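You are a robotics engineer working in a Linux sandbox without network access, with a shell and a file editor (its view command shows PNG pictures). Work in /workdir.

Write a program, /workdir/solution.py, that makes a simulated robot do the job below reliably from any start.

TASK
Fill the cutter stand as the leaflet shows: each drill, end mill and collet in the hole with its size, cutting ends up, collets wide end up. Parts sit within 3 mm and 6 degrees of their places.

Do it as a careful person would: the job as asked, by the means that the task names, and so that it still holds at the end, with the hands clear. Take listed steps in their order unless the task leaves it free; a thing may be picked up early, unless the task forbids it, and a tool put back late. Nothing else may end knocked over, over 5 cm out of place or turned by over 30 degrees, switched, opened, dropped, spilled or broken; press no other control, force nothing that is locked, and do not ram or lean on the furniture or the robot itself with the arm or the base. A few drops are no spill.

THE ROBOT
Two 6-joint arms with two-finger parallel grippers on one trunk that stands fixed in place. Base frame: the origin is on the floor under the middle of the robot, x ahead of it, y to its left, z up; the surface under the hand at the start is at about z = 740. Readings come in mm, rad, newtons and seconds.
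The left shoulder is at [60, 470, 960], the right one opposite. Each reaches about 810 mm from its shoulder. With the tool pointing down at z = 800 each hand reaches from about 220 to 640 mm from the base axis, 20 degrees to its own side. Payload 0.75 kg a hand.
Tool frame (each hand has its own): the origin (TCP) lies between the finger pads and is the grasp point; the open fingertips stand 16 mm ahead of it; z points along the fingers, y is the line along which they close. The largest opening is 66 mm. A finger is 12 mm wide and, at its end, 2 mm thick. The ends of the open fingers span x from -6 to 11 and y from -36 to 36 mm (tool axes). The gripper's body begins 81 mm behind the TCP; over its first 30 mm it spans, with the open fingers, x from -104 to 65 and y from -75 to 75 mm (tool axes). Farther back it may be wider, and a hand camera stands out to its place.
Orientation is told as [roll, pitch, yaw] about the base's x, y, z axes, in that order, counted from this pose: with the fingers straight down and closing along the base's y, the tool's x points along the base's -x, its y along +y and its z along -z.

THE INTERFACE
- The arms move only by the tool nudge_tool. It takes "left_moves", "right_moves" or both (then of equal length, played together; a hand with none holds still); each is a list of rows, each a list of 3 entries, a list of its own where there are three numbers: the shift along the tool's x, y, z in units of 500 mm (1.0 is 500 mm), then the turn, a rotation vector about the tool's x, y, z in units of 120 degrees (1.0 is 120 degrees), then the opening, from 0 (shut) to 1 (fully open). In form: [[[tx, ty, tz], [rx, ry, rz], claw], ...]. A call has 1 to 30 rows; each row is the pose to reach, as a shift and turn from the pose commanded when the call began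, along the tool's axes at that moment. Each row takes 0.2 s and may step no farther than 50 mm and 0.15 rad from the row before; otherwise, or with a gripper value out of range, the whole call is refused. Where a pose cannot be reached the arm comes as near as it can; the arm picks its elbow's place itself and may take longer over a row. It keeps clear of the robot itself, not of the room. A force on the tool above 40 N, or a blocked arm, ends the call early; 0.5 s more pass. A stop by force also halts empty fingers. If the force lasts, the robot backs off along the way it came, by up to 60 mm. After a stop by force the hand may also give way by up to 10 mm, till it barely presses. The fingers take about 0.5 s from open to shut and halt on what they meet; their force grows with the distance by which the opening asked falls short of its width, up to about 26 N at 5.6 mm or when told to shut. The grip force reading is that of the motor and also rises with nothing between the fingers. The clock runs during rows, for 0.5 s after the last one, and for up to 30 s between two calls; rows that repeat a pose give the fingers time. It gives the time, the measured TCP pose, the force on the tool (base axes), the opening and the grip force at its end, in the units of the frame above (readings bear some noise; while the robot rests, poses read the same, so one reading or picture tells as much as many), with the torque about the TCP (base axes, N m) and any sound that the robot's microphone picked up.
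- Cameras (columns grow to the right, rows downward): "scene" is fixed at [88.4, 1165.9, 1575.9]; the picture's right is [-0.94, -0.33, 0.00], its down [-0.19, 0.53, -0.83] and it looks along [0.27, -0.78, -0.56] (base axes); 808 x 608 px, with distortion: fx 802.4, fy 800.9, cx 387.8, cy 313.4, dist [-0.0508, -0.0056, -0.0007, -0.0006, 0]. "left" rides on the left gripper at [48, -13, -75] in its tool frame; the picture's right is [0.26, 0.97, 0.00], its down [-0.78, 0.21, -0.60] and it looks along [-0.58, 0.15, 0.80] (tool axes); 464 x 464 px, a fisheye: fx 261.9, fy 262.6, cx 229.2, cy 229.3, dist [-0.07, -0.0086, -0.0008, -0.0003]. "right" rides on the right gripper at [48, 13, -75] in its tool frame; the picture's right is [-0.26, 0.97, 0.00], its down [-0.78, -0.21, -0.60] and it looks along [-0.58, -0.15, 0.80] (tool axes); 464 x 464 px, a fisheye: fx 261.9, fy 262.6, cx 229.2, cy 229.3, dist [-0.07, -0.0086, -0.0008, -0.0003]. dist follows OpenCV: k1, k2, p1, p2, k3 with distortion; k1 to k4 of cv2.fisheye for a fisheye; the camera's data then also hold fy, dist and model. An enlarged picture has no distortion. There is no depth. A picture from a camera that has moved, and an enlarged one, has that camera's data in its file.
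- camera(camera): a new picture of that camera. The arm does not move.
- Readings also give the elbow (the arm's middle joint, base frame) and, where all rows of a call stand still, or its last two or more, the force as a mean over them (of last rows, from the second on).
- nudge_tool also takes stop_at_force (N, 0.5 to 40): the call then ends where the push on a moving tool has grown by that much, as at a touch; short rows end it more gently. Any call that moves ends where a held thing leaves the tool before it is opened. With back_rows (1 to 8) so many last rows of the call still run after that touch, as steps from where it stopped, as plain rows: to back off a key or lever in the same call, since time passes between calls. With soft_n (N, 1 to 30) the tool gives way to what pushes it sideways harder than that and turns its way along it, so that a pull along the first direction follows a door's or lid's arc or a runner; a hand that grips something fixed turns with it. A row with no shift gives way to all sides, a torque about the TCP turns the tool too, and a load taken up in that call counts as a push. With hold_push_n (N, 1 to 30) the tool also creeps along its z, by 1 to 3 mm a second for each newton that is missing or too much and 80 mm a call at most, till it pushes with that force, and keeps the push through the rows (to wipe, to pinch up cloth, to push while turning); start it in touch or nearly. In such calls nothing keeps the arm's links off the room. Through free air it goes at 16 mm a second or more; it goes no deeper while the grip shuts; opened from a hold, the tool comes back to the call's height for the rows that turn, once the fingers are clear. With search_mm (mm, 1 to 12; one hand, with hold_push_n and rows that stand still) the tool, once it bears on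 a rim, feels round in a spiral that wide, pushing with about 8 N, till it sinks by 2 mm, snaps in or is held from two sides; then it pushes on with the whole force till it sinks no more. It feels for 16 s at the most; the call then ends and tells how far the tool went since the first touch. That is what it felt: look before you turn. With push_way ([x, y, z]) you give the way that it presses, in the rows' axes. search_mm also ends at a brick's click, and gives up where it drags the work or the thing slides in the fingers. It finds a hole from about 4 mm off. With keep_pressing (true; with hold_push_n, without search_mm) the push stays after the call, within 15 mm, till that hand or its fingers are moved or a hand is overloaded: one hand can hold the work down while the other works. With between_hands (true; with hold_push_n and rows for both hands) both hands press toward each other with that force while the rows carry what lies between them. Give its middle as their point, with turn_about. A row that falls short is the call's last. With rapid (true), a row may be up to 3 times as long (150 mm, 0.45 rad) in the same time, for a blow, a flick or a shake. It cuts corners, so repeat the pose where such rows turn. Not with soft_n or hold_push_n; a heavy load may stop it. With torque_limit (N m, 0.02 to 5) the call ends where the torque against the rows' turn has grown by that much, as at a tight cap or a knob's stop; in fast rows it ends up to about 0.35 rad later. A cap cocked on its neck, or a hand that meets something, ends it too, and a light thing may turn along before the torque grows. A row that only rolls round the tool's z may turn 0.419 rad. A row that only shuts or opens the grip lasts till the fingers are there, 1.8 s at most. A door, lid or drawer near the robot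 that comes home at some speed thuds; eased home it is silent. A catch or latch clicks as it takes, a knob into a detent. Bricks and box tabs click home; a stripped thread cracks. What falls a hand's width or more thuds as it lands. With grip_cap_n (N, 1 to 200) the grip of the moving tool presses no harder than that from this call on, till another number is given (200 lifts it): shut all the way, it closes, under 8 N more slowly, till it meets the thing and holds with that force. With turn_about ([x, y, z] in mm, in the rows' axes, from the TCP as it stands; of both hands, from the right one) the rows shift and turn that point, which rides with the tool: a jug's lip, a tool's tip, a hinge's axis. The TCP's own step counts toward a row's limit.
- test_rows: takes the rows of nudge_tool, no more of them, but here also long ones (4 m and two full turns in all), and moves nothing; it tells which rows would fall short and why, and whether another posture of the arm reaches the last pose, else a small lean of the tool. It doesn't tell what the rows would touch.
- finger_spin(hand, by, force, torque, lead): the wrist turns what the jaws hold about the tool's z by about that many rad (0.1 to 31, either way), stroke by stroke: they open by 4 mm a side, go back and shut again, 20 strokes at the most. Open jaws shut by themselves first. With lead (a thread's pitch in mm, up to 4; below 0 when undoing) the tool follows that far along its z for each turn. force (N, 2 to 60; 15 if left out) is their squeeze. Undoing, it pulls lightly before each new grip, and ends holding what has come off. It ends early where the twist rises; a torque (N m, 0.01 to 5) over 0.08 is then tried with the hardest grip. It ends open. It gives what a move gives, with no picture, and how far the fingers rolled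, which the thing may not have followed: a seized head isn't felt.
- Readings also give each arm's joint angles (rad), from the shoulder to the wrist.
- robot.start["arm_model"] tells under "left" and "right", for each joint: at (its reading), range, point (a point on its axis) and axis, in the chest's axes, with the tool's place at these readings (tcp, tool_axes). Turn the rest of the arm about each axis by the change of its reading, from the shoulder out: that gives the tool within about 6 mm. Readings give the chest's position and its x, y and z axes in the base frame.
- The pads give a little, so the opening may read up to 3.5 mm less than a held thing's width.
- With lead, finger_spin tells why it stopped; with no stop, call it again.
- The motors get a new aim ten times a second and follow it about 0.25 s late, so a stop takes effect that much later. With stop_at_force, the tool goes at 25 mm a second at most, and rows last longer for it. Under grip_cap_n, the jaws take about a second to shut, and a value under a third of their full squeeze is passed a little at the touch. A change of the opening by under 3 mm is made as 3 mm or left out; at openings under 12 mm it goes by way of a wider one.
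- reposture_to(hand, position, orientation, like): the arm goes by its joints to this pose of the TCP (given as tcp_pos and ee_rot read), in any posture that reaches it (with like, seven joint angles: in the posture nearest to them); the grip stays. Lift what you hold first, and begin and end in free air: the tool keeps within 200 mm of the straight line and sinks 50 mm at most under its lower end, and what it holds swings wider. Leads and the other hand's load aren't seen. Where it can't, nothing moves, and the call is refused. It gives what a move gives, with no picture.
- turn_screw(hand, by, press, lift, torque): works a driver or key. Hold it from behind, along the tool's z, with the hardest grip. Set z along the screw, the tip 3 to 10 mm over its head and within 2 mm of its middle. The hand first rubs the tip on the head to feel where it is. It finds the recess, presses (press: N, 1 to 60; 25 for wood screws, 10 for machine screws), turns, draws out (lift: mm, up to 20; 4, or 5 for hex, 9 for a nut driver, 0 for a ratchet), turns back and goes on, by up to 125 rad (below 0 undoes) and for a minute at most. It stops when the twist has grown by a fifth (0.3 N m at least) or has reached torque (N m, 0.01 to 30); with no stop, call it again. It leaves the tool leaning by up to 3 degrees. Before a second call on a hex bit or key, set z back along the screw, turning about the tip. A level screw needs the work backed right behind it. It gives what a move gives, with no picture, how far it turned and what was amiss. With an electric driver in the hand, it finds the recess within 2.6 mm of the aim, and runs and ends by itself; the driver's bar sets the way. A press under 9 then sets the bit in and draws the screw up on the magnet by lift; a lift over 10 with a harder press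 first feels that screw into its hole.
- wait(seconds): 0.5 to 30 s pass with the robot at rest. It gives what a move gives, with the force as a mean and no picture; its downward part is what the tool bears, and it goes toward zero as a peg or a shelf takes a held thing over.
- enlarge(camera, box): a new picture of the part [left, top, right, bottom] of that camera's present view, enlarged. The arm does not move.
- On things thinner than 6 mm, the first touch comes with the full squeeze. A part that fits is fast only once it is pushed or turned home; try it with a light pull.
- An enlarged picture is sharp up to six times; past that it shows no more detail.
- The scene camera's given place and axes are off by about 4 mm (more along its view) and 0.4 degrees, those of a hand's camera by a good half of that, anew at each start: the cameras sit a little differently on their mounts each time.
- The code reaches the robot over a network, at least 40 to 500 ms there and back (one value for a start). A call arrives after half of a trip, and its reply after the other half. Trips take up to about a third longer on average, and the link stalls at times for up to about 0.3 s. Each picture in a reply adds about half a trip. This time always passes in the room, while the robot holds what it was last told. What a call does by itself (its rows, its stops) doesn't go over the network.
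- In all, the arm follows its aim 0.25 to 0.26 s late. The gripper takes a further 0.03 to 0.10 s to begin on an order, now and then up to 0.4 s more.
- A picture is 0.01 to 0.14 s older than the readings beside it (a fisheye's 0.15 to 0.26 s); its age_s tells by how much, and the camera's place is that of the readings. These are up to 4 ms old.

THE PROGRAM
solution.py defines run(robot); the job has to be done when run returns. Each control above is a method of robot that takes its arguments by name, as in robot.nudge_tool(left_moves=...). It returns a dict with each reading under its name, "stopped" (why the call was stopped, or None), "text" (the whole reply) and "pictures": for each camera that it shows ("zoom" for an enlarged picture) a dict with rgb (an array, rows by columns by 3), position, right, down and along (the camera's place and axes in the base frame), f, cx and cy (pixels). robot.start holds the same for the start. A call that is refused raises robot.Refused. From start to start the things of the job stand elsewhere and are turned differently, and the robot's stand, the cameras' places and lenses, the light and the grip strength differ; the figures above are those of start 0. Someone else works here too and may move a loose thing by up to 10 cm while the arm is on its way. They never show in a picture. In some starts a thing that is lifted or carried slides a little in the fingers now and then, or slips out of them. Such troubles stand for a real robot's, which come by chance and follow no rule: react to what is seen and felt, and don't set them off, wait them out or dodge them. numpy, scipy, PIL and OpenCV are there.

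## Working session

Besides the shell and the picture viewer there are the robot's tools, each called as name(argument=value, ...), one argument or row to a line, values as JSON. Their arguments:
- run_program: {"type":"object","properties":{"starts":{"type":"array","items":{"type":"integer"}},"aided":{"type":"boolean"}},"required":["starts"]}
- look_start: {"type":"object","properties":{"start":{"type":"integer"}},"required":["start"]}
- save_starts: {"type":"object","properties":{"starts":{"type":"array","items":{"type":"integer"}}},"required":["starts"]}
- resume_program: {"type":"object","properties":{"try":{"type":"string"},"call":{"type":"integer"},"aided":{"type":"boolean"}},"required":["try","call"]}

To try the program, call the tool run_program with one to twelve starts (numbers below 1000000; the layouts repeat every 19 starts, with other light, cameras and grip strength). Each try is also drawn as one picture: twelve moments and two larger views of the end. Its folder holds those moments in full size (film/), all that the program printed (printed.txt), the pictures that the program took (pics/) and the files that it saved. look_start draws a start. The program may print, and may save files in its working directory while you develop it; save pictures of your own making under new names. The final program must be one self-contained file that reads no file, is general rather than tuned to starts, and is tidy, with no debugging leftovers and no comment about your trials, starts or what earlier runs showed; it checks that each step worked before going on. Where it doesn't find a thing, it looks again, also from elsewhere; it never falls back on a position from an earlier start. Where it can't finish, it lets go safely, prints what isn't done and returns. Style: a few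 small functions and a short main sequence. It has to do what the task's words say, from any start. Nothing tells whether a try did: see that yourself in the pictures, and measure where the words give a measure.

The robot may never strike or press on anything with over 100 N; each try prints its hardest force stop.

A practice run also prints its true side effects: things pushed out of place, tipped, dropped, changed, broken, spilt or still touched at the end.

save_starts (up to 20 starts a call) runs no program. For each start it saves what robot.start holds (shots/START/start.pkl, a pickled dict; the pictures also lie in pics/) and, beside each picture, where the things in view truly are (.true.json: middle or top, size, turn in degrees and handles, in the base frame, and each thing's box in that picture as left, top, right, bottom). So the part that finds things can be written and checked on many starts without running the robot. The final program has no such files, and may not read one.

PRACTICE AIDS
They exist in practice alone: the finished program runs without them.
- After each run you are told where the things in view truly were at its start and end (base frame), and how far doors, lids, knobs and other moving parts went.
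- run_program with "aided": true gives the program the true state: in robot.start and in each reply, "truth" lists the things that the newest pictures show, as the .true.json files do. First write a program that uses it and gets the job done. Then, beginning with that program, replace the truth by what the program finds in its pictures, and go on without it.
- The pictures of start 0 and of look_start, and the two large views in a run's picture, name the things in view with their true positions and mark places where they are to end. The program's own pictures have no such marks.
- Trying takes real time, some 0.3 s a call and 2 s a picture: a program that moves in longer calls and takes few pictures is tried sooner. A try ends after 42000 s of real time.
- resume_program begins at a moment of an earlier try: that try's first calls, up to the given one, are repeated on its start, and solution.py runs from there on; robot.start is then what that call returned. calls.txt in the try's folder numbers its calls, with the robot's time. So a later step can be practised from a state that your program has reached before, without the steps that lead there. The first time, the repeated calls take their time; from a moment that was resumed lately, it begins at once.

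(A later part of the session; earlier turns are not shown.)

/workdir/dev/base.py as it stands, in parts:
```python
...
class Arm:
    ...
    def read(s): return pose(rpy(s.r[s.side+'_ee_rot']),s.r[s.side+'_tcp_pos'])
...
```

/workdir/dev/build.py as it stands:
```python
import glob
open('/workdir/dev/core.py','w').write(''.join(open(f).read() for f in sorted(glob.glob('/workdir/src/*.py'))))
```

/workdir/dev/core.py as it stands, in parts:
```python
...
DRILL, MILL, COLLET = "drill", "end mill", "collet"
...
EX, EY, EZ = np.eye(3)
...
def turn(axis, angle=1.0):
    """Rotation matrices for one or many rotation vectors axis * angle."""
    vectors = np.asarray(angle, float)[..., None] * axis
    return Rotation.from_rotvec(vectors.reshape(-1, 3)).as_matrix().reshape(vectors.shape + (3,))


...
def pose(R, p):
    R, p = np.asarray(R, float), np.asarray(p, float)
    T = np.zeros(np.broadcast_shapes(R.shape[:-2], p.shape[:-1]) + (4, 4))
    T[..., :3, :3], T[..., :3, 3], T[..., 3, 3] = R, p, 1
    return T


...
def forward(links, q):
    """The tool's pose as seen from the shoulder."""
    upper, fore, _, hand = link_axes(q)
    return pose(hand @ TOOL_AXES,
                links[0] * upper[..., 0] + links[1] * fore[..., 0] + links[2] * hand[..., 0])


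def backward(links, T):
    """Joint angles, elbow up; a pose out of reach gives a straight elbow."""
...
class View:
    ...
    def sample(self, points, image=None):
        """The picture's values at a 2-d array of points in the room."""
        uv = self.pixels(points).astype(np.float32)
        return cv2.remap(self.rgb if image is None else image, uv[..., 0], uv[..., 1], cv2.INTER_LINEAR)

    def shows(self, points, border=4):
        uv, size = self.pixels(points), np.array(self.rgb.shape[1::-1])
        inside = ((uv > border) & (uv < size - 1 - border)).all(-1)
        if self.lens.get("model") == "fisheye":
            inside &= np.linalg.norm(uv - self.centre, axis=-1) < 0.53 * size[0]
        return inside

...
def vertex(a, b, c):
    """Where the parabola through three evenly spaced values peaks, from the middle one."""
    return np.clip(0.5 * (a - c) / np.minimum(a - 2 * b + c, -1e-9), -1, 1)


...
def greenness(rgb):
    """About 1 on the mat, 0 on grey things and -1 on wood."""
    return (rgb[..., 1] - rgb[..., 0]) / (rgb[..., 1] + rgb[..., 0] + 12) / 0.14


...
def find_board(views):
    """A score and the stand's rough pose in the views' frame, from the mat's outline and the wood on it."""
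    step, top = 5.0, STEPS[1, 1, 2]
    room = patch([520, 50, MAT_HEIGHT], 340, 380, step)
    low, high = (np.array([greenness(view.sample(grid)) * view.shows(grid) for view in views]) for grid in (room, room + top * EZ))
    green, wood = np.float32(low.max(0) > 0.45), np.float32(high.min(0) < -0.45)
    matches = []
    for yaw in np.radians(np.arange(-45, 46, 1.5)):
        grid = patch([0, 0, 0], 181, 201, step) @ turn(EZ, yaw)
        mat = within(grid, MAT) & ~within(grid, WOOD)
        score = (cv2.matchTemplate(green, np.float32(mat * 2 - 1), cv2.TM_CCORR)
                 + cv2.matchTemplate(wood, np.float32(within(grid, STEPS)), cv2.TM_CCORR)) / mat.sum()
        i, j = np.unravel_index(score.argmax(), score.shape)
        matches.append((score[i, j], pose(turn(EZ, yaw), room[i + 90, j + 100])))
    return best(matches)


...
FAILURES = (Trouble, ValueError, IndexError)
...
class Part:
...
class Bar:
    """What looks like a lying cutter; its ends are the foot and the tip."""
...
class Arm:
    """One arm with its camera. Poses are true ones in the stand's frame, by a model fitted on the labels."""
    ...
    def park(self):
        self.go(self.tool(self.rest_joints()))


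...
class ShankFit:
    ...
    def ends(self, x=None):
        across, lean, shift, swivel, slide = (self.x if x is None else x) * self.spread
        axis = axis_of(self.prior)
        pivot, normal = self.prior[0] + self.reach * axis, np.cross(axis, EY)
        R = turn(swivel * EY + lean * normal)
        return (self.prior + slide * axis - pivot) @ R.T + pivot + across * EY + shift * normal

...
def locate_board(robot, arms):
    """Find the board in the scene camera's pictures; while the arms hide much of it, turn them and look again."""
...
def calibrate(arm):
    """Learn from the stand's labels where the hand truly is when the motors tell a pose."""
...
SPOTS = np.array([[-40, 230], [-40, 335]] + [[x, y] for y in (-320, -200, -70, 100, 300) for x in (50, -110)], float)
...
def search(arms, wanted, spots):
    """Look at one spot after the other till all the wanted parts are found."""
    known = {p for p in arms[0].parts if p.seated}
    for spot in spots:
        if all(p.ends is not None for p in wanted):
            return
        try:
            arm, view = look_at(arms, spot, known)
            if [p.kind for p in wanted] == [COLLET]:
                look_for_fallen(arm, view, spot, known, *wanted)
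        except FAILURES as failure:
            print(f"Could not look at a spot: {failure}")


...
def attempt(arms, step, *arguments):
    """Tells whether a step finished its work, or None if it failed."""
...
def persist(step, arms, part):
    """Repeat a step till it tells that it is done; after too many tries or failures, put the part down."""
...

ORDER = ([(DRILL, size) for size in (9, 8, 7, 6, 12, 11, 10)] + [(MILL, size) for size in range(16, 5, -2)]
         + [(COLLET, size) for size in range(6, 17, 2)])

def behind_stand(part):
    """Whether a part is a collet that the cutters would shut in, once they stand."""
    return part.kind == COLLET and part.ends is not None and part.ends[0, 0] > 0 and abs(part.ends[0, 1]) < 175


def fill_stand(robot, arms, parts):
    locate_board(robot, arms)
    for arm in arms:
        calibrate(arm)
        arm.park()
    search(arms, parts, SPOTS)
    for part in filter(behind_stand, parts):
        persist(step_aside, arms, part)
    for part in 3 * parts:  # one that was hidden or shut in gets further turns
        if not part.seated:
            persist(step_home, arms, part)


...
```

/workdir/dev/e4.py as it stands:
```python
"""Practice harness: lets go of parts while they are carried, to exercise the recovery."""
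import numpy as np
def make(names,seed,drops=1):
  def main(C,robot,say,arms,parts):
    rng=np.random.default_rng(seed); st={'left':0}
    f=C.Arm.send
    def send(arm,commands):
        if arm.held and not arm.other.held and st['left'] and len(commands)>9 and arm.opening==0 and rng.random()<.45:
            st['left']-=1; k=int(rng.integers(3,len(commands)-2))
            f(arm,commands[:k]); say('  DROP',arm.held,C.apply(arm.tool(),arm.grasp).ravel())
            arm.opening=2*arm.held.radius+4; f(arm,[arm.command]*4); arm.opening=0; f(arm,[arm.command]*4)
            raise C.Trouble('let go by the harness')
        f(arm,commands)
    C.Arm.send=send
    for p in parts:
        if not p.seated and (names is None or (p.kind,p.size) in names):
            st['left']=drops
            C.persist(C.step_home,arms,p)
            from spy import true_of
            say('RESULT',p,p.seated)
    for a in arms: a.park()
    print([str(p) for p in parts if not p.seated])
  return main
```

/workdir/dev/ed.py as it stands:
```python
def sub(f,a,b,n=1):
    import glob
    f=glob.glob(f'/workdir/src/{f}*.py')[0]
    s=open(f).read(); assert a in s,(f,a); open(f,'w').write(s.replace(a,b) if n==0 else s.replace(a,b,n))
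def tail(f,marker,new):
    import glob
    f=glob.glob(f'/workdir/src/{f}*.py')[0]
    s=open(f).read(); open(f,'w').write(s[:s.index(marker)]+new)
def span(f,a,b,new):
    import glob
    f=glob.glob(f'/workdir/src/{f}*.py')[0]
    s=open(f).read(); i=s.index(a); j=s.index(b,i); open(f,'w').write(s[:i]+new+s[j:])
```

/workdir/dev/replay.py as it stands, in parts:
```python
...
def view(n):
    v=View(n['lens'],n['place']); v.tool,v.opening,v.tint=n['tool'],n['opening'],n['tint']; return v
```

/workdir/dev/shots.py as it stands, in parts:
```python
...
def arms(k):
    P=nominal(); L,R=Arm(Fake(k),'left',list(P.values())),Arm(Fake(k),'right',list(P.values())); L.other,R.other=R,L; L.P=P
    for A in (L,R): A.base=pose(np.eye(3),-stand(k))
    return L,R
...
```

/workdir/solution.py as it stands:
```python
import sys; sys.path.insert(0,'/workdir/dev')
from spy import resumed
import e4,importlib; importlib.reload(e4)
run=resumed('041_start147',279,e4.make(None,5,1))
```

View /workdir/v/a.png

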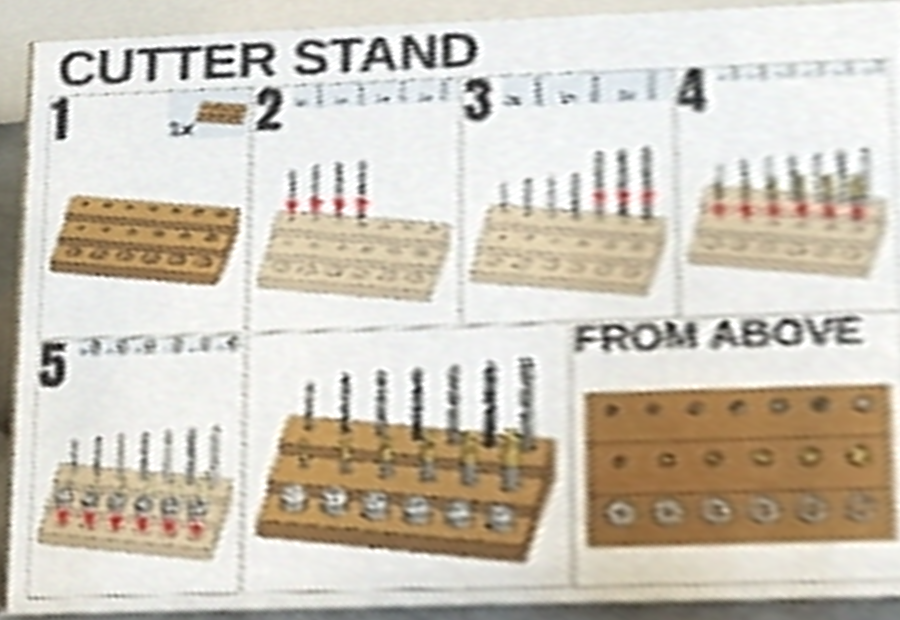

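```bash
cd /workdir/dev; cat > e_.py <<'EOF'
from ed import *
span('70','ORDER = (','def behind_stand','''LEAFLET_STEPS = [(DRILL, (9, 8, 7, 6)), (DRILL, (12, 11, 10)), (MILL, range(16, 5, -2)), (COLLET, range(6, 17, 2))]


''')
tail('70','def fill_stand(','''def fill_stand(robot, arms, groups):
    parts = sum(groups, [])
    locate_board(robot, arms)
    for arm in arms:
        calibrate(arm)
        arm.park()
    search(arms, parts, SPOTS)
    for part in filter(behind_stand, parts):
        persist(step_aside, arms, part)
    for group in [2 * group for group in groups] + [parts]:  # a part that was hidden or shut in gets further turns
        for part in group:
            if not part.seated:
                persist(step_home, arms, part)


def run(robot):
    groups = [[Part(kind, size) for size in sizes] for kind, sizes in LEAFLET_STEPS]
    parts = sum(groups, [])
    left, right = arms = [Arm(robot, side, parts) for side in ("left", "right")]
    left.other, right.other = right, left
    try:
        fill_stand(robot, arms, groups)
    except (*FAILURES, robot.Refused) as failure:
        print(f"Giving up: {failure}")
    for arm in arms:
        attempt(arms, arm.park)
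    missing = [str(part) for part in parts if not part.seated]
    print(f"Not in the stand: {', '.join(missing)}" if missing else "All parts stand in their holes.")
''')
sub('60','''    except FAILURES as failure:
        print(f"Trouble: {failure}")''','''    except (*FAILURES, arms[0].robot.Refused) as failure:
        print(f"Trouble: {failure}")''')
sub('32','''    low, high = (np.array([greenness(view.sample(grid)) * view.shows(grid) for view in views]) for grid in (room, room + top * EZ))
''','''    low, high = (np.array([greenness(view.sample(grid)) * view.shows(grid) for view in views])
                 for grid in (room, room + top * EZ))
''')
EOF
python3 e_.py && python3 build.py; cd ..; awk 'length>120 {print FNR": "length": "$0}' dev/core.py; python3 - <<'EOF'
import ast,re
s=open('/workdir/dev/core.py').read(); t=ast.parse(s)
names=[n.name for n in ast.walk(t) if isinstance(n,(ast.FunctionDef,ast.ClassDef))]+[x.id for n in t.body if isinstance(n,ast.Assign) for tg in n.targets for x in ast.walk(tg) if isinstance(x,ast.Name)]
print('used once:',[n for n in names if len(re.findall(r'\b'+n+r'\b',s))<2])
print([ (n.name,n.end_lineno-n.lineno+1) for n in ast.walk(t) if isinstance(n,ast.FunctionDef) and n.end_lineno-n.lineno>22])
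print(len(s.split('\n')), [w for w in ('open(','truth','pickle','json','trial','debug') if w in s])
EOF
```

```text
532: 124:         found.append((grid[i + count // 2, j + count // 2], bores[k] + vertex(*scores[k - 1:k + 2, i, j]), scores[k, i, j]))
566: 121:     """The middles (row, column) of the pieces of some lines in a picture, and weights that pick out edges along them."""
625: 124:     return Bar(ends if rough[0] < rough[1] else ends[::-1], width, gold[run].sum() > 0.15 * filled[run].sum(), around.all())
893: 123:         self.command = backward(self.links, pose(turn(change[3:6]), 1000 * change[:3]) @ forward(self.links, self.command))
957: 127:     share, slants = np.linspace(-0.5, 0.5, len(strength)), np.arange(-0.8, 0.8, step / np.ptp(across) * 2) * np.ptp(across) / 2
1001: 125:         """Take in the two sides along a stretch of the shank, sought within leeway (mm); tells the weaker one's strength."""
1152: 128:         return [grasp_of(part, part.length / 2 + along, lean, ahead) for along in (-3, -1, 1, 3) for lean in (0, -10, -20, -30)]
1153: 130:     return [grasp_of(part, max(part.length / 2 + 6, 72) + along, lean, ahead) for along in (0, 4, 8) for lean in (20, 10, 0, -10)]
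1219: 122:     yaw, tilt, roll, y, height = choices(np.arange(-70, 71, 20), [-20, 0, 20, 40], [-30, 0, 30], [-70, 0, 70], [120, 180])
1646: 122:     """The best rating, arm and grasp for picking a part up to move it; shallow grasps only where deep ones do not fit."""
used once: ['__str__']
[('trace_bar', 24), ('use_sides', 36)]
1833 []
```

```bash
cd /workdir/dev; cat > e_.py <<'EOF'
from ed import *
sub('36','''        found.append((grid[i + count // 2, j + count // 2], bores[k] + vertex(*scores[k - 1:k + 2, i, j]), scores[k, i, j]))
''','''        bore = bores[k] + vertex(*scores[k - 1:k + 2, i, j])
        found.append((grid[i + count // 2, j + count // 2], bore, scores[k, i, j]))
''')
sub('36','of the pieces of some lines in a picture, and weights that pick out edges along them.','of the pieces of lines in a picture, and weights that pick out edges along them.')
sub('36','''    return Bar(ends if rough[0] < rough[1] else ends[::-1], width, gold[run].sum() > 0.15 * filled[run].sum(), around.all())
''','''    golden = gold[run].sum() > 0.15 * filled[run].sum()
    return Bar(ends if rough[0] < rough[1] else ends[::-1], width, golden, around.all())
''')
sub('40','''        self.command = backward(self.links, pose(turn(change[3:6]), 1000 * change[:3]) @ forward(self.links, self.command))
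''','''        correction = pose(turn(change[3:6]), 1000 * change[:3])
        self.command = backward(self.links, correction @ forward(self.links, self.command))
''')
sub('45','''    share, slants = np.linspace(-0.5, 0.5, len(strength)), np.arange(-0.8, 0.8, step / np.ptp(across) * 2) * np.ptp(across) / 2
''','''    share = np.linspace(-0.5, 0.5, len(strength))
    slants = np.arange(-0.8, 0.8, step / np.ptp(across) * 2) * np.ptp(across) / 2
''')
sub('45','''Take in the two sides along a stretch of the shank, sought within leeway (mm); tells the weaker one's strength.''','''Take in both sides of a stretch of the shank, sought within leeway (mm); tells the weaker one's strength.''')
sub('50','''lean, ahead) for along in (-3, -1, 1, 3) for lean''','''lean, ahead)
                for along in (-3, -1, 1, 3) for lean''')
sub('50','''lean, ahead) for along in (0, 4, 8) for lean''','''lean, ahead)
            for along in (0, 4, 8) for lean''')
sub('55','''[-30, 0, 30], [-70, 0, 70], [120, 180])''','''[-30, 0, 30],
                                         [-70, 0, 70], [120, 180])''')
sub('60','''for picking a part up to move it; shallow grasps only where deep ones do not fit.''','''for picking a part up to move it; deep grasps where they fit.''')
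EOF
python3 e_.py && python3 build.py; cd ..; awk 'length>120' dev/core.py | wc -l; cp dev/core.py solution.py; python3 -c "import solution; print('ok')"; rm -rf src_044; cp -r src src_044; md5sum solution.py
```

```text
0
ok
80ae9095d4e75d34e525310a3972eb43  solution.py
```

run_program(
  starts=[154,155,156,157,158,159,160,161,162,163],
)

```text
start 154: the program ran to its end; ended at 1518 s after 676 calls; force stops 0; side effects: none; picture: runs/044_start154/film.png
truly, at the start (base frame, mm): six millimetre collet middle [313.0, -195.0, 771.0], turned 144.0 degrees; eight millimetre collet middle [345.0, -95.0, 771.0], turned -90.0 degrees; ten millimetre collet middle [287.0, 138.0, 771.0], turned -128.0 degrees; twelve millimetre collet middle [542.0, -202.0, 771.0], turned 84.0 degrees; fourteen millimetre collet middle [345.0, -30.0, 771.0], turned -90.0 degrees; sixteen millimetre collet middle [280.0, -95.0, 771.0], turned -90.0 degrees; six millimetre end mill middle [448.0, -43.0, 770.0], turned -90.0 degrees; eight millimetre end mill middle [448.0, -203.0, 772.0], turned -90.0 degrees; ten millimetre end mill middle [448.0, -123.0, 773.0], turned -90.0 degrees; twelve millimetre end mill middle [448.0, -3.0, 774.0], turned -90.0 degrees; fourteen millimetre end mill middle [448.0, -163.0, 776.0], turned -90.0 degrees; sixteen millimetre end mill middle [448.0, -83.0, 777.0], turned -90.0 degrees; six millimetre jobber drill middle [364.0, 533.0, 770.0], turned -90.0 degrees; seven millimetre jobber drill middle [369.0, 393.0, 771.0], turned -90.0 degrees; eight millimetre jobber drill middle [372.0, 463.0, 772.0], turned -90.0 degrees; nine millimetre jobber drill middle [374.0, 568.0, 772.0], turned -90.0 degrees
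truly, at the end (base frame, mm): six millimetre collet middle [367.0, 285.0, 779.0], turned -157.0 degrees; eight millimetre collet middle [368.0, 243.0, 779.0], turned -50.0 degrees; ten millimetre collet middle [367.0, 202.0, 779.0], turned 172.0 degrees; twelve millimetre collet middle [367.0, 159.0, 779.0], turned -155.0 degrees; fourteen millimetre collet middle [368.0, 117.0, 779.0], turned -55.0 degrees; sixteen millimetre collet middle [367.0, 75.0, 779.0], turned 30.0 degrees; six millimetre end mill middle [418.0, 285.0, 798.0], turned 137.0 degrees; eight millimetre end mill middle [418.0, 243.0, 801.0], turned 165.0 degrees; ten millimetre end mill middle [417.0, 201.0, 806.0], turned 178.0 degrees; twelve millimetre end mill middle [417.0, 159.0, 811.0], turned 160.0 degrees; fourteen millimetre end mill middle [417.0, 117.0, 813.0], turned -93.0 degrees; sixteen millimetre end mill middle [417.0, 75.0, 816.0], turned 15.0 degrees; six millimetre jobber drill middle [467.0, 291.0, 820.0], turned -90.0 degrees; seven millimetre jobber drill middle [467.0, 254.0, 828.0], turned -95.0 degrees; eight millimetre jobber drill middle [467.0, 217.0, 832.0], turned -90.0 degrees; nine millimetre jobber drill middle [467.0, 180.0, 836.0], turned -92.0 degrees
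All parts stand in their holes.

start 155: the program ran to its end; ended at 1428 s after 684 calls; force stops 0; side effects: none; picture: runs/044_start155/film.png
truly, at the start (base frame, mm): six millimetre collet middle [330.0, -310.0, 771.0], turned -90.0 degrees; eight millimetre collet middle [568.0, -355.0, 771.0], turned -28.0 degrees; ten millimetre collet middle [346.0, -42.0, 771.0], turned 65.0 degrees; twelve millimetre collet middle [594.0, -276.0, 771.0], turned 62.0 degrees; fourteen millimetre collet middle [359.0, -205.0, 771.0], turned 134.0 degrees; sixteen millimetre collet middle [399.0, -352.0, 771.0], turned -59.0 degrees; six millimetre end mill middle [498.0, -193.0, 770.0], turned -90.0 degrees; eight millimetre end mill middle [498.0, -353.0, 772.0], turned -90.0 degrees; ten millimetre end mill middle [498.0, -273.0, 773.0], turned -90.0 degrees; twelve millimetre end mill middle [498.0, -153.0, 774.0], turned -90.0 degrees; fourteen millimetre end mill middle [498.0, -313.0, 776.0], turned -90.0 degrees; sixteen millimetre end mill middle [498.0, -233.0, 777.0], turned -90.0 degrees; six millimetre jobber drill middle [414.0, 383.0, 770.0], turned -90.0 degrees; seven millimetre jobber drill middle [419.0, 243.0, 771.0], turned -90.0 degrees; eight millimetre jobber drill middle [422.0, 313.0, 772.0], turned -90.0 degrees; nine millimetre jobber drill middle [424.0, 418.0, 772.0], turned -90.0 degrees
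truly, at the end (base frame, mm): six millimetre collet middle [418.0, 135.0, 779.0], turned -11.0 degrees; eight millimetre collet middle [418.0, 93.0, 779.0], turned 29.0 degrees; ten millimetre collet middle [417.0, 51.0, 779.0], turned 95.0 degrees; twelve millimetre collet middle [417.0, 9.0, 779.0], turned 102.0 degrees; fourteen millimetre collet middle [417.0, -33.0, 779.0], turned 155.0 degrees; sixteen millimetre collet middle [417.0, -75.0, 779.0], turned -18.0 degrees; six millimetre end mill middle [498.0, -193.0, 770.0], turned -90.0 degrees; eight millimetre end mill middle [468.0, 93.0, 801.0], turned -6.0 degrees; ten millimetre end mill middle [468.0, 51.0, 806.0], turned 141.0 degrees; twelve millimetre end mill middle [468.0, 9.0, 811.0], turned 141.0 degrees; fourteen millimetre end mill middle [467.0, -33.0, 813.0], turned -97.0 degrees; sixteen millimetre end mill middle [467.0, -75.0, 816.0], turned -26.0 degrees; six millimetre jobber drill middle [518.0, 140.0, 820.0], turned -90.0 degrees; seven millimetre jobber drill middle [518.0, 104.0, 828.0], turned -97.0 degrees; eight millimetre jobber drill middle [518.0, 67.0, 832.0], turned -101.0 degrees; nine millimetre jobber drill middle [518.0, 30.0, 836.0], turned -96.0 degrees
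Trouble: no hand can take the 6 mm end mill
Trouble: no hand can take the 6 mm end mill
Trouble: no hand can take the 6 mm end mill
Trouble: no hand can take the 6 mm end mill
Trouble: no hand can take the 6 mm end mill
Trouble: no hand can take the 6 mm end mill
Trouble: no hand can take the 6 mm end mill
Trouble: no hand can take the 6 mm end mill
Trouble: no hand can take the 6 mm end mill
Trouble: no hand can take the 6 mm end mill
Trouble: no hand can take the 6 mm end mill
Trouble: no hand can take the 6 mm end mill
Trouble: no hand can take the 6 mm end mill
Trouble: no hand can take the 6 mm end mill
Trouble: no hand can take the 6 mm end mill
Trouble: no hand can take the 6 mm end mill
Trouble: no hand can take the 6 mm end mill
Trouble: no hand can take the 6 mm end mill
Not in the stand: 6 mm end mill

start 156: the program ran to its end; ended at 1597 s after 683 calls; force stops 0; side effects: none; picture: runs/044_start156/film.png
truly, at the start (base frame, mm): six millimetre collet middle [316.0, -305.0, 771.0], turned 84.0 degrees; eight millimetre collet middle [269.0, -305.0, 771.0], turned -154.0 degrees; ten millimetre collet middle [516.0, 1.0, 771.0], turned -129.0 degrees; twelve millimetre collet middle [373.0, -290.0, 771.0], turned 144.0 degrees; fourteen millimetre collet middle [277.0, -56.0, 771.0], turned 151.0 degrees; sixteen millimetre collet middle [280.0, -195.0, 771.0], turned -90.0 degrees; six millimetre end mill middle [448.0, -143.0, 770.0], turned -90.0 degrees; eight millimetre end mill middle [448.0, -303.0, 772.0], turned -90.0 degrees; ten millimetre end mill middle [448.0, -223.0, 773.0], turned -90.0 degrees; twelve millimetre end mill middle [448.0, -103.0, 774.0], turned -90.0 degrees; fourteen millimetre end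 mill middle [448.0, -263.0, 776.0], turned -90.0 degrees; sixteen millimetre end mill middle [448.0, -183.0, 777.0], turned -90.0 degrees; six millimetre jobber drill middle [364.0, 433.0, 770.0], turned -90.0 degrees; seven millimetre jobber drill middle [369.0, 293.0, 771.0], turned -90.0 degrees; eight millimetre jobber drill middle [372.0, 363.0, 772.0], turned -90.0 degrees; nine millimetre jobber drill middle [374.0, 468.0, 772.0], turned -90.0 degrees
truly, at the end (base frame, mm): six millimetre collet middle [367.0, 185.0, 779.0], turned 164.0 degrees; eight millimetre collet middle [367.0, 143.0, 779.0], turned -45.0 degrees; ten millimetre collet middle [367.0, 101.0, 779.0], turned -110.0 degrees; twelve millimetre collet middle [367.0, 59.0, 779.0], turned 179.0 degrees; fourteen millimetre collet middle [367.0, 17.0, 779.0], turned -90.0 degrees; sixteen millimetre collet middle [367.0, -25.0, 779.0], turned 170.0 degrees; six millimetre end mill middle [417.0, 185.0, 798.0], turned -13.0 degrees; eight millimetre end mill middle [417.0, 143.0, 801.0], turned 161.0 degrees; ten millimetre end mill middle [417.0, 101.0, 806.0], turned 132.0 degrees; twelve millimetre end mill middle [417.0, 59.0, 811.0], turned 79.0 degrees; fourteen millimetre end mill middle [417.0, 17.0, 813.0], turned -90.0 degrees; sixteen millimetre end mill middle [417.0, -25.0, 816.0], turned -94.0 degrees; six millimetre jobber drill middle [467.0, 191.0, 820.0], turned -90.0 degrees; seven millimetre jobber drill middle [467.0, 154.0, 828.0], turned -96.0 degrees; eight millimetre jobber drill middle [467.0, 117.0, 832.0], turned -102.0 degrees; nine millimetre jobber drill middle [467.0, 80.0, 836.0], turned -91.0 degrees
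All parts stand in their holes.

start 157: the program ran to its end; ended at 1715 s after 734 calls; force stops 0; side effects: none; picture: runs/044_start157/film.png
truly, at the start (base frame, mm): six millimetre collet middle [380.0, -260.0, 771.0], turned -90.0 degrees; eight millimetre collet middle [445.0, -195.0, 771.0], turned -90.0 degrees; ten millimetre collet middle [380.0, -130.0, 771.0], turned -90.0 degrees; twelve millimetre collet middle [467.0, -310.0, 771.0], turned 6.0 degrees; fourteen millimetre collet middle [415.0, -84.0, 771.0], turned 167.0 degrees; sixteen millimetre collet middle [380.0, -195.0, 771.0], turned -90.0 degrees; six millimetre end mill middle [548.0, -143.0, 770.0], turned -90.0 degrees; eight millimetre end mill middle [548.0, -303.0, 772.0], turned -90.0 degrees; ten millimetre end mill middle [548.0, -223.0, 773.0], turned -90.0 degrees; twelve millimetre end mill middle [548.0, -103.0, 774.0], turned -90.0 degrees; fourteen millimetre end mill middle [548.0, -263.0, 776.0], turned -90.0 degrees; sixteen millimetre end mill middle [548.0, -183.0, 777.0], turned -90.0 degrees; six millimetre jobber drill middle [464.0, 433.0, 770.0], turned -90.0 degrees; seven millimetre jobber drill middle [469.0, 293.0, 771.0], turned -90.0 degrees; eight millimetre jobber drill middle [472.0, 363.0, 772.0], turned -90.0 degrees; nine millimetre jobber drill middle [474.0, 468.0, 772.0], turned -90.0 degrees
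truly, at the end (base frame, mm): six millimetre collet middle [467.0, 185.0, 779.0], turned -60.0 degrees; eight millimetre collet middle [467.0, 143.0, 779.0], turned 115.0 degrees; ten millimetre collet middle [467.0, 101.0, 779.0], turned -29.0 degrees; twelve millimetre collet middle [467.0, 59.0, 779.0], turned 33.0 degrees; fourteen millimetre collet middle [467.0, 17.0, 779.0], turned -110.0 degrees; sixteen millimetre collet middle [467.0, -25.0, 779.0], turned -69.0 degrees; ten millimetre end mill middle [517.0, 101.0, 806.0], turned 146.0 degrees; twelve millimetre end mill middle [517.0, 59.0, 811.0], turned 53.0 degrees; fourteen millimetre end mill middle [517.0, 17.0, 813.0], turned 45.0 degrees; sixteen millimetre end mill middle [517.0, -25.0, 816.0], turned -34.0 degrees; six millimetre jobber drill middle [567.0, 191.0, 820.0], turned -89.0 degrees; seven millimetre jobber drill middle [567.0, 154.0, 828.0], turned -90.0 degrees; eight millimetre jobber drill middle [567.0, 117.0, 832.0], turned -91.0 degrees; nine millimetre jobber drill middle [567.0, 80.0, 836.0], turned -96.0 degrees; ten millimetre jobber drill middle [567.0, 43.0, 840.0], turned -90.0 degrees; eleven millimetre jobber drill middle [567.0, 6.0, 845.0], turned -106.0 degrees
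Trouble: the right arm stopped: stopped in row 6 (right hand): the held thing left the tool; the commanded pose is now the measured one
Trouble: the left arm stopped: stopped in row 8 (left hand): the held thing left the tool; the commanded pose is now the measured one
All parts stand in their holes.

start 158: the program ran to its end; ended at 1906 s after 747 calls; force stops 0; side effects: none; picture: runs/044_start158/film.png
truly, at the start (base frame, mm): six millimetre collet middle [280.0, -210.0, 771.0], turned -90.0 degrees; eight millimetre collet middle [369.0, -257.0, 771.0], turned -70.0 degrees; ten millimetre collet middle [290.0, 34.0, 771.0], turned -158.0 degrees; twelve millimetre collet middle [267.0, -15.0, 771.0], turned -88.0 degrees; fourteen millimetre collet middle [293.0, 89.0, 771.0], turned 134.0 degrees; sixteen millimetre collet middle [316.0, -260.0, 771.0], turned 59.0 degrees; six millimetre end mill middle [448.0, -93.0, 770.0], turned -90.0 degrees; eight millimetre end mill middle [448.0, -253.0, 772.0], turned -90.0 degrees; ten millimetre end mill middle [448.0, -173.0, 773.0], turned -90.0 degrees; twelve millimetre end mill middle [448.0, -53.0, 774.0], turned -90.0 degrees; fourteen millimetre end mill middle [448.0, -213.0, 776.0], turned -90.0 degrees; sixteen millimetre end mill middle [448.0, -133.0, 777.0], turned -90.0 degrees; six millimetre jobber drill middle [364.0, 483.0, 770.0], turned -90.0 degrees; seven millimetre jobber drill middle [369.0, 343.0, 771.0], turned -90.0 degrees; eight millimetre jobber drill middle [372.0, 413.0, 772.0], turned -90.0 degrees; nine millimetre jobber drill middle [374.0, 518.0, 772.0], turned -90.0 degrees
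truly, at the end (base frame, mm): six millimetre collet middle [368.0, 236.0, 779.0], turned 0.0 degrees; eight millimetre collet middle [367.0, 193.0, 779.0], turned -17.0 degrees; ten millimetre collet middle [367.0, 152.0, 779.0], turned -38.0 degrees; twelve millimetre collet middle [367.0, 109.0, 779.0], turned 42.0 degrees; fourteen millimetre collet middle [367.0, 68.0, 779.0], turned 133.0 degrees; sixteen millimetre collet middle [367.0, 25.0, 779.0], turned 80.0 degrees; six millimetre end mill middle [418.0, 235.0, 798.0], turned -1.0 degrees; eight millimetre end mill middle [418.0, 193.0, 801.0], turned 157.0 degrees; ten millimetre end mill middle [417.0, 151.0, 806.0], turned 127.0 degrees; twelve millimetre end mill middle [417.0, 109.0, 811.0], turned 109.0 degrees; fourteen millimetre end mill middle [417.0, 67.0, 813.0], turned -94.0 degrees; sixteen millimetre end mill middle [417.0, 25.0, 816.0], turned 162.0 degrees; six millimetre jobber drill middle [468.0, 241.0, 820.0], turned -90.0 degrees; seven millimetre jobber drill middle [468.0, 204.0, 828.0], turned -96.0 degrees; eight millimetre jobber drill middle [467.0, 167.0, 832.0], turned -101.0 degrees; nine millimetre jobber drill middle [467.0, 130.0, 836.0], turned -90.0 degrees
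Trouble: the left arm stopped: stopped in row 11 (left hand): the held thing left the tool; the commanded pose is now the measured one
Trouble: the left arm stopped: stopped in row 11 (left hand): the held thing left the tool; the commanded pose is now the measured one
All parts stand in their holes.

start 159: the program ran to its end; ended at 1494 s after 672 calls; force stops 0; side effects: none; picture: runs/044_start159/film.png
truly, at the start (base frame, mm): six millimetre collet middle [420.0, -353.0, 771.0], turned -171.0 degrees; eight millimetre collet middle [445.0, -245.0, 771.0], turned -90.0 degrees; ten millimetre collet middle [474.0, -192.0, 771.0], turned -127.0 degrees; twelve millimetre collet middle [445.0, -310.0, 771.0], turned -90.0 degrees; fourteen millimetre collet middle [384.0, -89.0, 771.0], turned -21.0 degrees; sixteen millimetre collet middle [371.0, -356.0, 771.0], turned -165.0 degrees; six millimetre end mill middle [548.0, -193.0, 770.0], turned -90.0 degrees; eight millimetre end mill middle [548.0, -353.0, 772.0], turned -90.0 degrees; ten millimetre end mill middle [548.0, -273.0, 773.0], turned -90.0 degrees; twelve millimetre end mill middle [548.0, -153.0, 774.0], turned -90.0 degrees; fourteen millimetre end mill middle [548.0, -313.0, 776.0], turned -90.0 degrees; sixteen millimetre end mill middle [548.0, -233.0, 777.0], turned -90.0 degrees; six millimetre jobber drill middle [464.0, 383.0, 770.0], turned -90.0 degrees; seven millimetre jobber drill middle [469.0, 243.0, 771.0], turned -90.0 degrees; eight millimetre jobber drill middle [472.0, 313.0, 772.0], turned -90.0 degrees; nine millimetre jobber drill middle [474.0, 418.0, 772.0], turned -90.0 degrees
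truly, at the end (base frame, mm): six millimetre collet middle [467.0, 135.0, 779.0], turned -130.0 degrees; eight millimetre collet middle [467.0, 93.0, 779.0], turned -70.0 degrees; ten millimetre collet middle [467.0, 51.0, 779.0], turned -116.0 degrees; twelve millimetre collet middle [467.0, 9.0, 779.0], turned -50.0 degrees; fourteen millimetre collet middle [467.0, -33.0, 779.0], turned -11.0 degrees; sixteen millimetre collet middle [467.0, -75.0, 779.0], turned -125.0 degrees; six millimetre end mill middle [517.0, 135.0, 798.0], turned 2.0 degrees; eight millimetre end mill middle [517.0, 93.0, 801.0], turned 10.0 degrees; ten millimetre end mill middle [517.0, 51.0, 806.0], turned -10.0 degrees; twelve millimetre end mill middle [517.0, 9.0, 811.0], turned 92.0 degrees; fourteen millimetre end mill middle [517.0, -33.0, 813.0], turned 104.0 degrees; sixteen millimetre end mill middle [517.0, -75.0, 816.0], turned 80.0 degrees; six millimetre jobber drill middle [567.0, 141.0, 820.0], turned -92.0 degrees; seven millimetre jobber drill middle [567.0, 104.0, 828.0], turned -95.0 degrees; eight millimetre jobber drill middle [567.0, 67.0, 832.0], turned -100.0 degrees; nine millimetre jobber drill middle [567.0, 30.0, 836.0], turned -100.0 degrees
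All parts stand in their holes.

start 160: the program ran to its end; ended at 1574 s after 721 calls; force stops 0; side effects: none; picture: runs/044_start160/film.png
truly, at the start (base frame, mm): six millimetre collet middle [567.0, -324.0, 771.0], turned -64.0 degrees; eight millimetre collet middle [358.0, -334.0, 771.0], turned 31.0 degrees; ten millimetre collet middle [332.0, -180.0, 771.0], turned -173.0 degrees; twelve millimetre collet middle [572.0, -398.0, 771.0], turned -39.0 degrees; fourteen millimetre collet middle [570.0, -137.0, 771.0], turned -168.0 degrees; sixteen millimetre collet middle [302.0, -297.0, 771.0], turned -78.0 degrees; six millimetre end mill middle [498.0, -243.0, 770.0], turned -90.0 degrees; eight millimetre end mill middle [498.0, -403.0, 772.0], turned -90.0 degrees; ten millimetre end mill middle [498.0, -323.0, 773.0], turned -90.0 degrees; twelve millimetre end mill middle [498.0, -203.0, 774.0], turned -90.0 degrees; fourteen millimetre end mill middle [498.0, -363.0, 776.0], turned -90.0 degrees; sixteen millimetre end mill middle [498.0, -283.0, 777.0], turned -90.0 degrees; six millimetre jobber drill middle [414.0, 333.0, 770.0], turned -90.0 degrees; seven millimetre jobber drill middle [419.0, 193.0, 771.0], turned -90.0 degrees; eight millimetre jobber drill middle [422.0, 263.0, 772.0], turned -90.0 degrees; nine millimetre jobber drill middle [424.0, 368.0, 772.0], turned -90.0 degrees
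truly, at the end (base frame, mm): six millimetre collet middle [417.0, 85.0, 779.0], turned -132.0 degrees; eight millimetre collet middle [417.0, 43.0, 779.0], turned 80.0 degrees; ten millimetre collet middle [416.0, 1.0, 779.0], turned -162.0 degrees; twelve millimetre collet middle [416.0, -41.0, 779.0], turned 11.0 degrees; fourteen millimetre collet middle [416.0, -82.0, 779.0], turned -167.0 degrees; sixteen millimetre collet middle [416.0, -125.0, 779.0], turned -47.0 degrees; six millimetre end mill middle [467.0, 85.0, 798.0], turned 3.0 degrees; eight millimetre end mill middle [467.0, 43.0, 801.0], turned 162.0 degrees; ten millimetre end mill middle [466.0, 1.0, 806.0], turned -9.0 degrees; twelve millimetre end mill middle [466.0, -41.0, 811.0], turned 77.0 degrees; fourteen millimetre end mill middle [466.0, -83.0, 813.0], turned -105.0 degrees; sixteen millimetre end mill middle [466.0, -125.0, 816.0], turned 117.0 degrees; six millimetre jobber drill middle [517.0, 91.0, 820.0], turned -111.0 degrees; seven millimetre jobber drill middle [517.0, 54.0, 828.0], turned -97.0 degrees; eight millimetre jobber drill middle [517.0, 17.0, 832.0], turned -112.0 degrees; nine millimetre jobber drill middle [516.0, -20.0, 836.0], turned -106.0 degrees
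Trouble: the 14 mm end mill is not where it was
Trouble: the 12 mm end mill is not where it was
Trouble: the right arm stopped: stopped in row 6 (right hand): the held thing left the tool; the commanded pose is now the measured one
All parts stand in their holes.

start 161: the program ran to its end; ended at 1510 s after 659 calls; force stops 0; side effects: none; picture: runs/044_start161/film.png
truly, at the start (base frame, mm): six millimetre collet middle [280.0, -310.0, 771.0], turned -90.0 degrees; eight millimetre collet middle [345.0, -245.0, 771.0], turned -90.0 degrees; ten millimetre collet middle [280.0, -180.0, 771.0], turned -90.0 degrees; twelve millimetre collet middle [539.0, -259.0, 771.0], turned -30.0 degrees; fourteen millimetre collet middle [325.0, -138.0, 771.0], turned -109.0 degrees; sixteen millimetre collet middle [267.0, -120.0, 771.0], turned 152.0 degrees; six millimetre end mill middle [448.0, -193.0, 770.0], turned -90.0 degrees; eight millimetre end mill middle [448.0, -353.0, 772.0], turned -90.0 degrees; ten millimetre end mill middle [448.0, -273.0, 773.0], turned -90.0 degrees; twelve millimetre end mill middle [448.0, -153.0, 774.0], turned -90.0 degrees; fourteen millimetre end mill middle [448.0, -313.0, 776.0], turned -90.0 degrees; sixteen millimetre end mill middle [448.0, -233.0, 777.0], turned -90.0 degrees; six millimetre jobber drill middle [364.0, 383.0, 770.0], turned -90.0 degrees; seven millimetre jobber drill middle [369.0, 243.0, 771.0], turned -90.0 degrees; eight millimetre jobber drill middle [372.0, 313.0, 772.0], turned -90.0 degrees; nine millimetre jobber drill middle [374.0, 418.0, 772.0], turned -90.0 degrees
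truly, at the end (base frame, mm): six millimetre collet middle [367.0, 135.0, 779.0], turned -59.0 degrees; eight millimetre collet middle [367.0, 93.0, 779.0], turned -70.0 degrees; ten millimetre collet middle [367.0, 51.0, 779.0], turned -5.0 degrees; twelve millimetre collet middle [367.0, 9.0, 779.0], turned -2.0 degrees; fourteen millimetre collet middle [367.0, -33.0, 779.0], turned -59.0 degrees; sixteen millimetre collet middle [367.0, -75.0, 779.0], turned 53.0 degrees; eight millimetre end mill middle [417.0, 93.0, 801.0], turned 155.0 degrees; ten millimetre end mill middle [417.0, 51.0, 806.0], turned 149.0 degrees; twelve millimetre end mill middle [417.0, 9.0, 811.0], turned -28.0 degrees; fourteen millimetre end mill middle [417.0, -33.0, 813.0], turned -92.0 degrees; sixteen millimetre end mill middle [417.0, -75.0, 816.0], turned -93.0 degrees; six millimetre jobber drill middle [467.0, 141.0, 820.0], turned -92.0 degrees; seven millimetre jobber drill middle [467.0, 104.0, 828.0], turned -100.0 degrees; eight millimetre jobber drill middle [467.0, 67.0, 832.0], turned -108.0 degrees; nine millimetre jobber drill middle [467.0, 30.0, 836.0], turned -90.0 degrees; ten millimetre jobber drill middle [467.0, -7.0, 840.0], turned -91.0 degrees
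All parts stand in their holes.

start 162: the program ran to its end; ended at 1641 s after 710 calls; force stops 0; side effects: none; picture: runs/044_start162/film.png
truly, at the start (base frame, mm): six millimetre collet middle [405.0, -353.0, 771.0], turned 82.0 degrees; eight millimetre collet middle [445.0, -245.0, 771.0], turned -90.0 degrees; ten millimetre collet middle [402.0, -96.0, 771.0], turned -157.0 degrees; twelve millimetre collet middle [352.0, -285.0, 771.0], turned -156.0 degrees; fourteen millimetre collet middle [383.0, -46.0, 771.0], turned -104.0 degrees; sixteen millimetre collet middle [631.0, -263.0, 771.0], turned 158.0 degrees; six millimetre end mill middle [548.0, -193.0, 770.0], turned -90.0 degrees; eight millimetre end mill middle [548.0, -353.0, 772.0], turned -90.0 degrees; ten millimetre end mill middle [548.0, -273.0, 773.0], turned -90.0 degrees; twelve millimetre end mill middle [548.0, -153.0, 774.0], turned -90.0 degrees; fourteen millimetre end mill middle [548.0, -313.0, 776.0], turned -90.0 degrees; sixteen millimetre end mill middle [548.0, -233.0, 777.0], turned -90.0 degrees; six millimetre jobber drill middle [464.0, 383.0, 770.0], turned -90.0 degrees; seven millimetre jobber drill middle [469.0, 243.0, 771.0], turned -90.0 degrees; eight millimetre jobber drill middle [472.0, 313.0, 772.0], turned -90.0 degrees; nine millimetre jobber drill middle [474.0, 418.0, 772.0], turned -90.0 degrees
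truly, at the end (base frame, mm): six millimetre collet middle [468.0, 136.0, 779.0], turned 143.0 degrees; eight millimetre collet middle [468.0, 93.0, 779.0], turned -98.0 degrees; ten millimetre collet middle [467.0, 51.0, 779.0], turned -122.0 degrees; twelve millimetre collet middle [467.0, 9.0, 779.0], turned -127.0 degrees; fourteen millimetre collet middle [467.0, -33.0, 779.0], turned -94.0 degrees; sixteen millimetre collet middle [467.0, -75.0, 779.0], turned -172.0 degrees; six millimetre end mill middle [518.0, 135.0, 798.0], turned 164.0 degrees; eight millimetre end mill middle [518.0, 93.0, 801.0], turned -9.0 degrees; ten millimetre end mill middle [518.0, 51.0, 806.0], turned -10.0 degrees; twelve millimetre end mill middle [518.0, 9.0, 811.0], turned -10.0 degrees; fourteen millimetre end mill middle [517.0, -33.0, 813.0], turned -41.0 degrees; sixteen millimetre end mill middle [517.0, -75.0, 816.0], turned -27.0 degrees; six millimetre jobber drill middle [568.0, 141.0, 820.0], turned -93.0 degrees; seven millimetre jobber drill middle [568.0, 104.0, 828.0], turned -90.0 degrees; eight millimetre jobber drill middle [568.0, 67.0, 832.0], turned -94.0 degrees; nine millimetre jobber drill middle [568.0, 30.0, 836.0], turned -104.0 degrees
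Trouble: the 8 mm collet is not where it was
All parts stand in their holes.

start 163: the program ran to its end; ended at 1602 s after 671 calls; force stops 0; side effects: none; picture: runs/044_start163/film.png
truly, at the start (base frame, mm): six millimetre collet middle [336.0, -311.0, 771.0], turned 88.0 degrees; eight millimetre collet middle [593.0, -246.0, 771.0], turned 177.0 degrees; ten millimetre collet middle [399.0, -83.0, 771.0], turned -76.0 degrees; twelve millimetre collet middle [395.0, -260.0, 771.0], turned -90.0 degrees; fourteen millimetre collet middle [588.0, -179.0, 771.0], turned 108.0 degrees; sixteen millimetre collet middle [330.0, -195.0, 771.0], turned -90.0 degrees; six millimetre end mill middle [498.0, -143.0, 770.0], turned -90.0 degrees; eight millimetre end mill middle [498.0, -303.0, 772.0], turned -90.0 degrees; ten millimetre end mill middle [498.0, -223.0, 773.0], turned -90.0 degrees; twelve millimetre end mill middle [498.0, -103.0, 774.0], turned -90.0 degrees; fourteen millimetre end mill middle [498.0, -263.0, 776.0], turned -90.0 degrees; sixteen millimetre end mill middle [498.0, -183.0, 777.0], turned -90.0 degrees; six millimetre jobber drill middle [414.0, 433.0, 770.0], turned -90.0 degrees; seven millimetre jobber drill middle [419.0, 293.0, 771.0], turned -90.0 degrees; eight millimetre jobber drill middle [422.0, 363.0, 772.0], turned -90.0 degrees; nine millimetre jobber drill middle [424.0, 468.0, 772.0], turned -90.0 degrees
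truly, at the end (base frame, mm): six millimetre collet middle [417.0, 185.0, 779.0], turned 158.0 degrees; eight millimetre collet middle [417.0, 143.0, 779.0], turned -154.0 degrees; ten millimetre collet middle [417.0, 101.0, 779.0], turned -31.0 degrees; twelve millimetre collet middle [417.0, 58.0, 779.0], turned -60.0 degrees; fourteen millimetre collet middle [417.0, 17.0, 779.0], turned 126.0 degrees; sixteen millimetre collet middle [417.0, -26.0, 779.0], turned -70.0 degrees; six millimetre end mill middle [467.0, 185.0, 798.0], turned 170.0 degrees; eight millimetre end mill middle [467.0, 143.0, 801.0], turned -3.0 degrees; ten millimetre end mill middle [467.0, 101.0, 806.0], turned -26.0 degrees; twelve millimetre end mill middle [467.0, 59.0, 811.0], turned -29.0 degrees; fourteen millimetre end mill middle [467.0, 17.0, 813.0], turned -113.0 degrees; sixteen millimetre end mill middle [467.0, -25.0, 816.0], turned 145.0 degrees; six millimetre jobber drill middle [517.0, 191.0, 820.0], turned -90.0 degrees; seven millimetre jobber drill middle [517.0, 154.0, 828.0], turned -96.0 degrees; eight millimetre jobber drill middle [517.0, 117.0, 832.0], turned -101.0 degrees; nine millimetre jobber drill middle [517.0, 80.0, 836.0], turned -90.0 degrees
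All parts stand in their holes.
```

```bash
cd /workdir && md5sum solution.py dev/core.py && ls runs | tail -15 && ls runs/044_start155 && cat runs/044_start155/printed.txt | tail -40
```

```text
80ae9095d4e75d34e525310a3972eb43  solution.py
80ae9095d4e75d34e525310a3972eb43  dev/core.py
041_start151
041_start152
041_start153
042_start140
043_start147
044_start154
044_start155
044_start156
044_start157
044_start158
044_start159
044_start160
044_start161
044_start162
044_start163
calls.txt
film
film.png
pics
printed.txt
solution.py
Trouble: no hand can take the 6 mm end mill
Trouble: no hand can take the 6 mm end mill
Trouble: no hand can take the 6 mm end mill
Trouble: no hand can take the 6 mm end mill
Trouble: no hand can take the 6 mm end mill
Trouble: no hand can take the 6 mm end mill
Trouble: no hand can take the 6 mm end mill
Trouble: no hand can take the 6 mm end mill
Trouble: no hand can take the 6 mm end mill
Trouble: no hand can take the 6 mm end mill
Trouble: no hand can take the 6 mm end mill
Trouble: no hand can take the 6 mm end mill
Trouble: no hand can take the 6 mm end mill
Trouble: no hand can take the 6 mm end mill
Trouble: no hand can take the 6 mm end mill
Trouble: no hand can take the 6 mm end mill
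Trouble: no hand can take the 6 mm end mill
Trouble: no hand can take the 6 mm end mill
Not in the stand: 6 mm end mill
```

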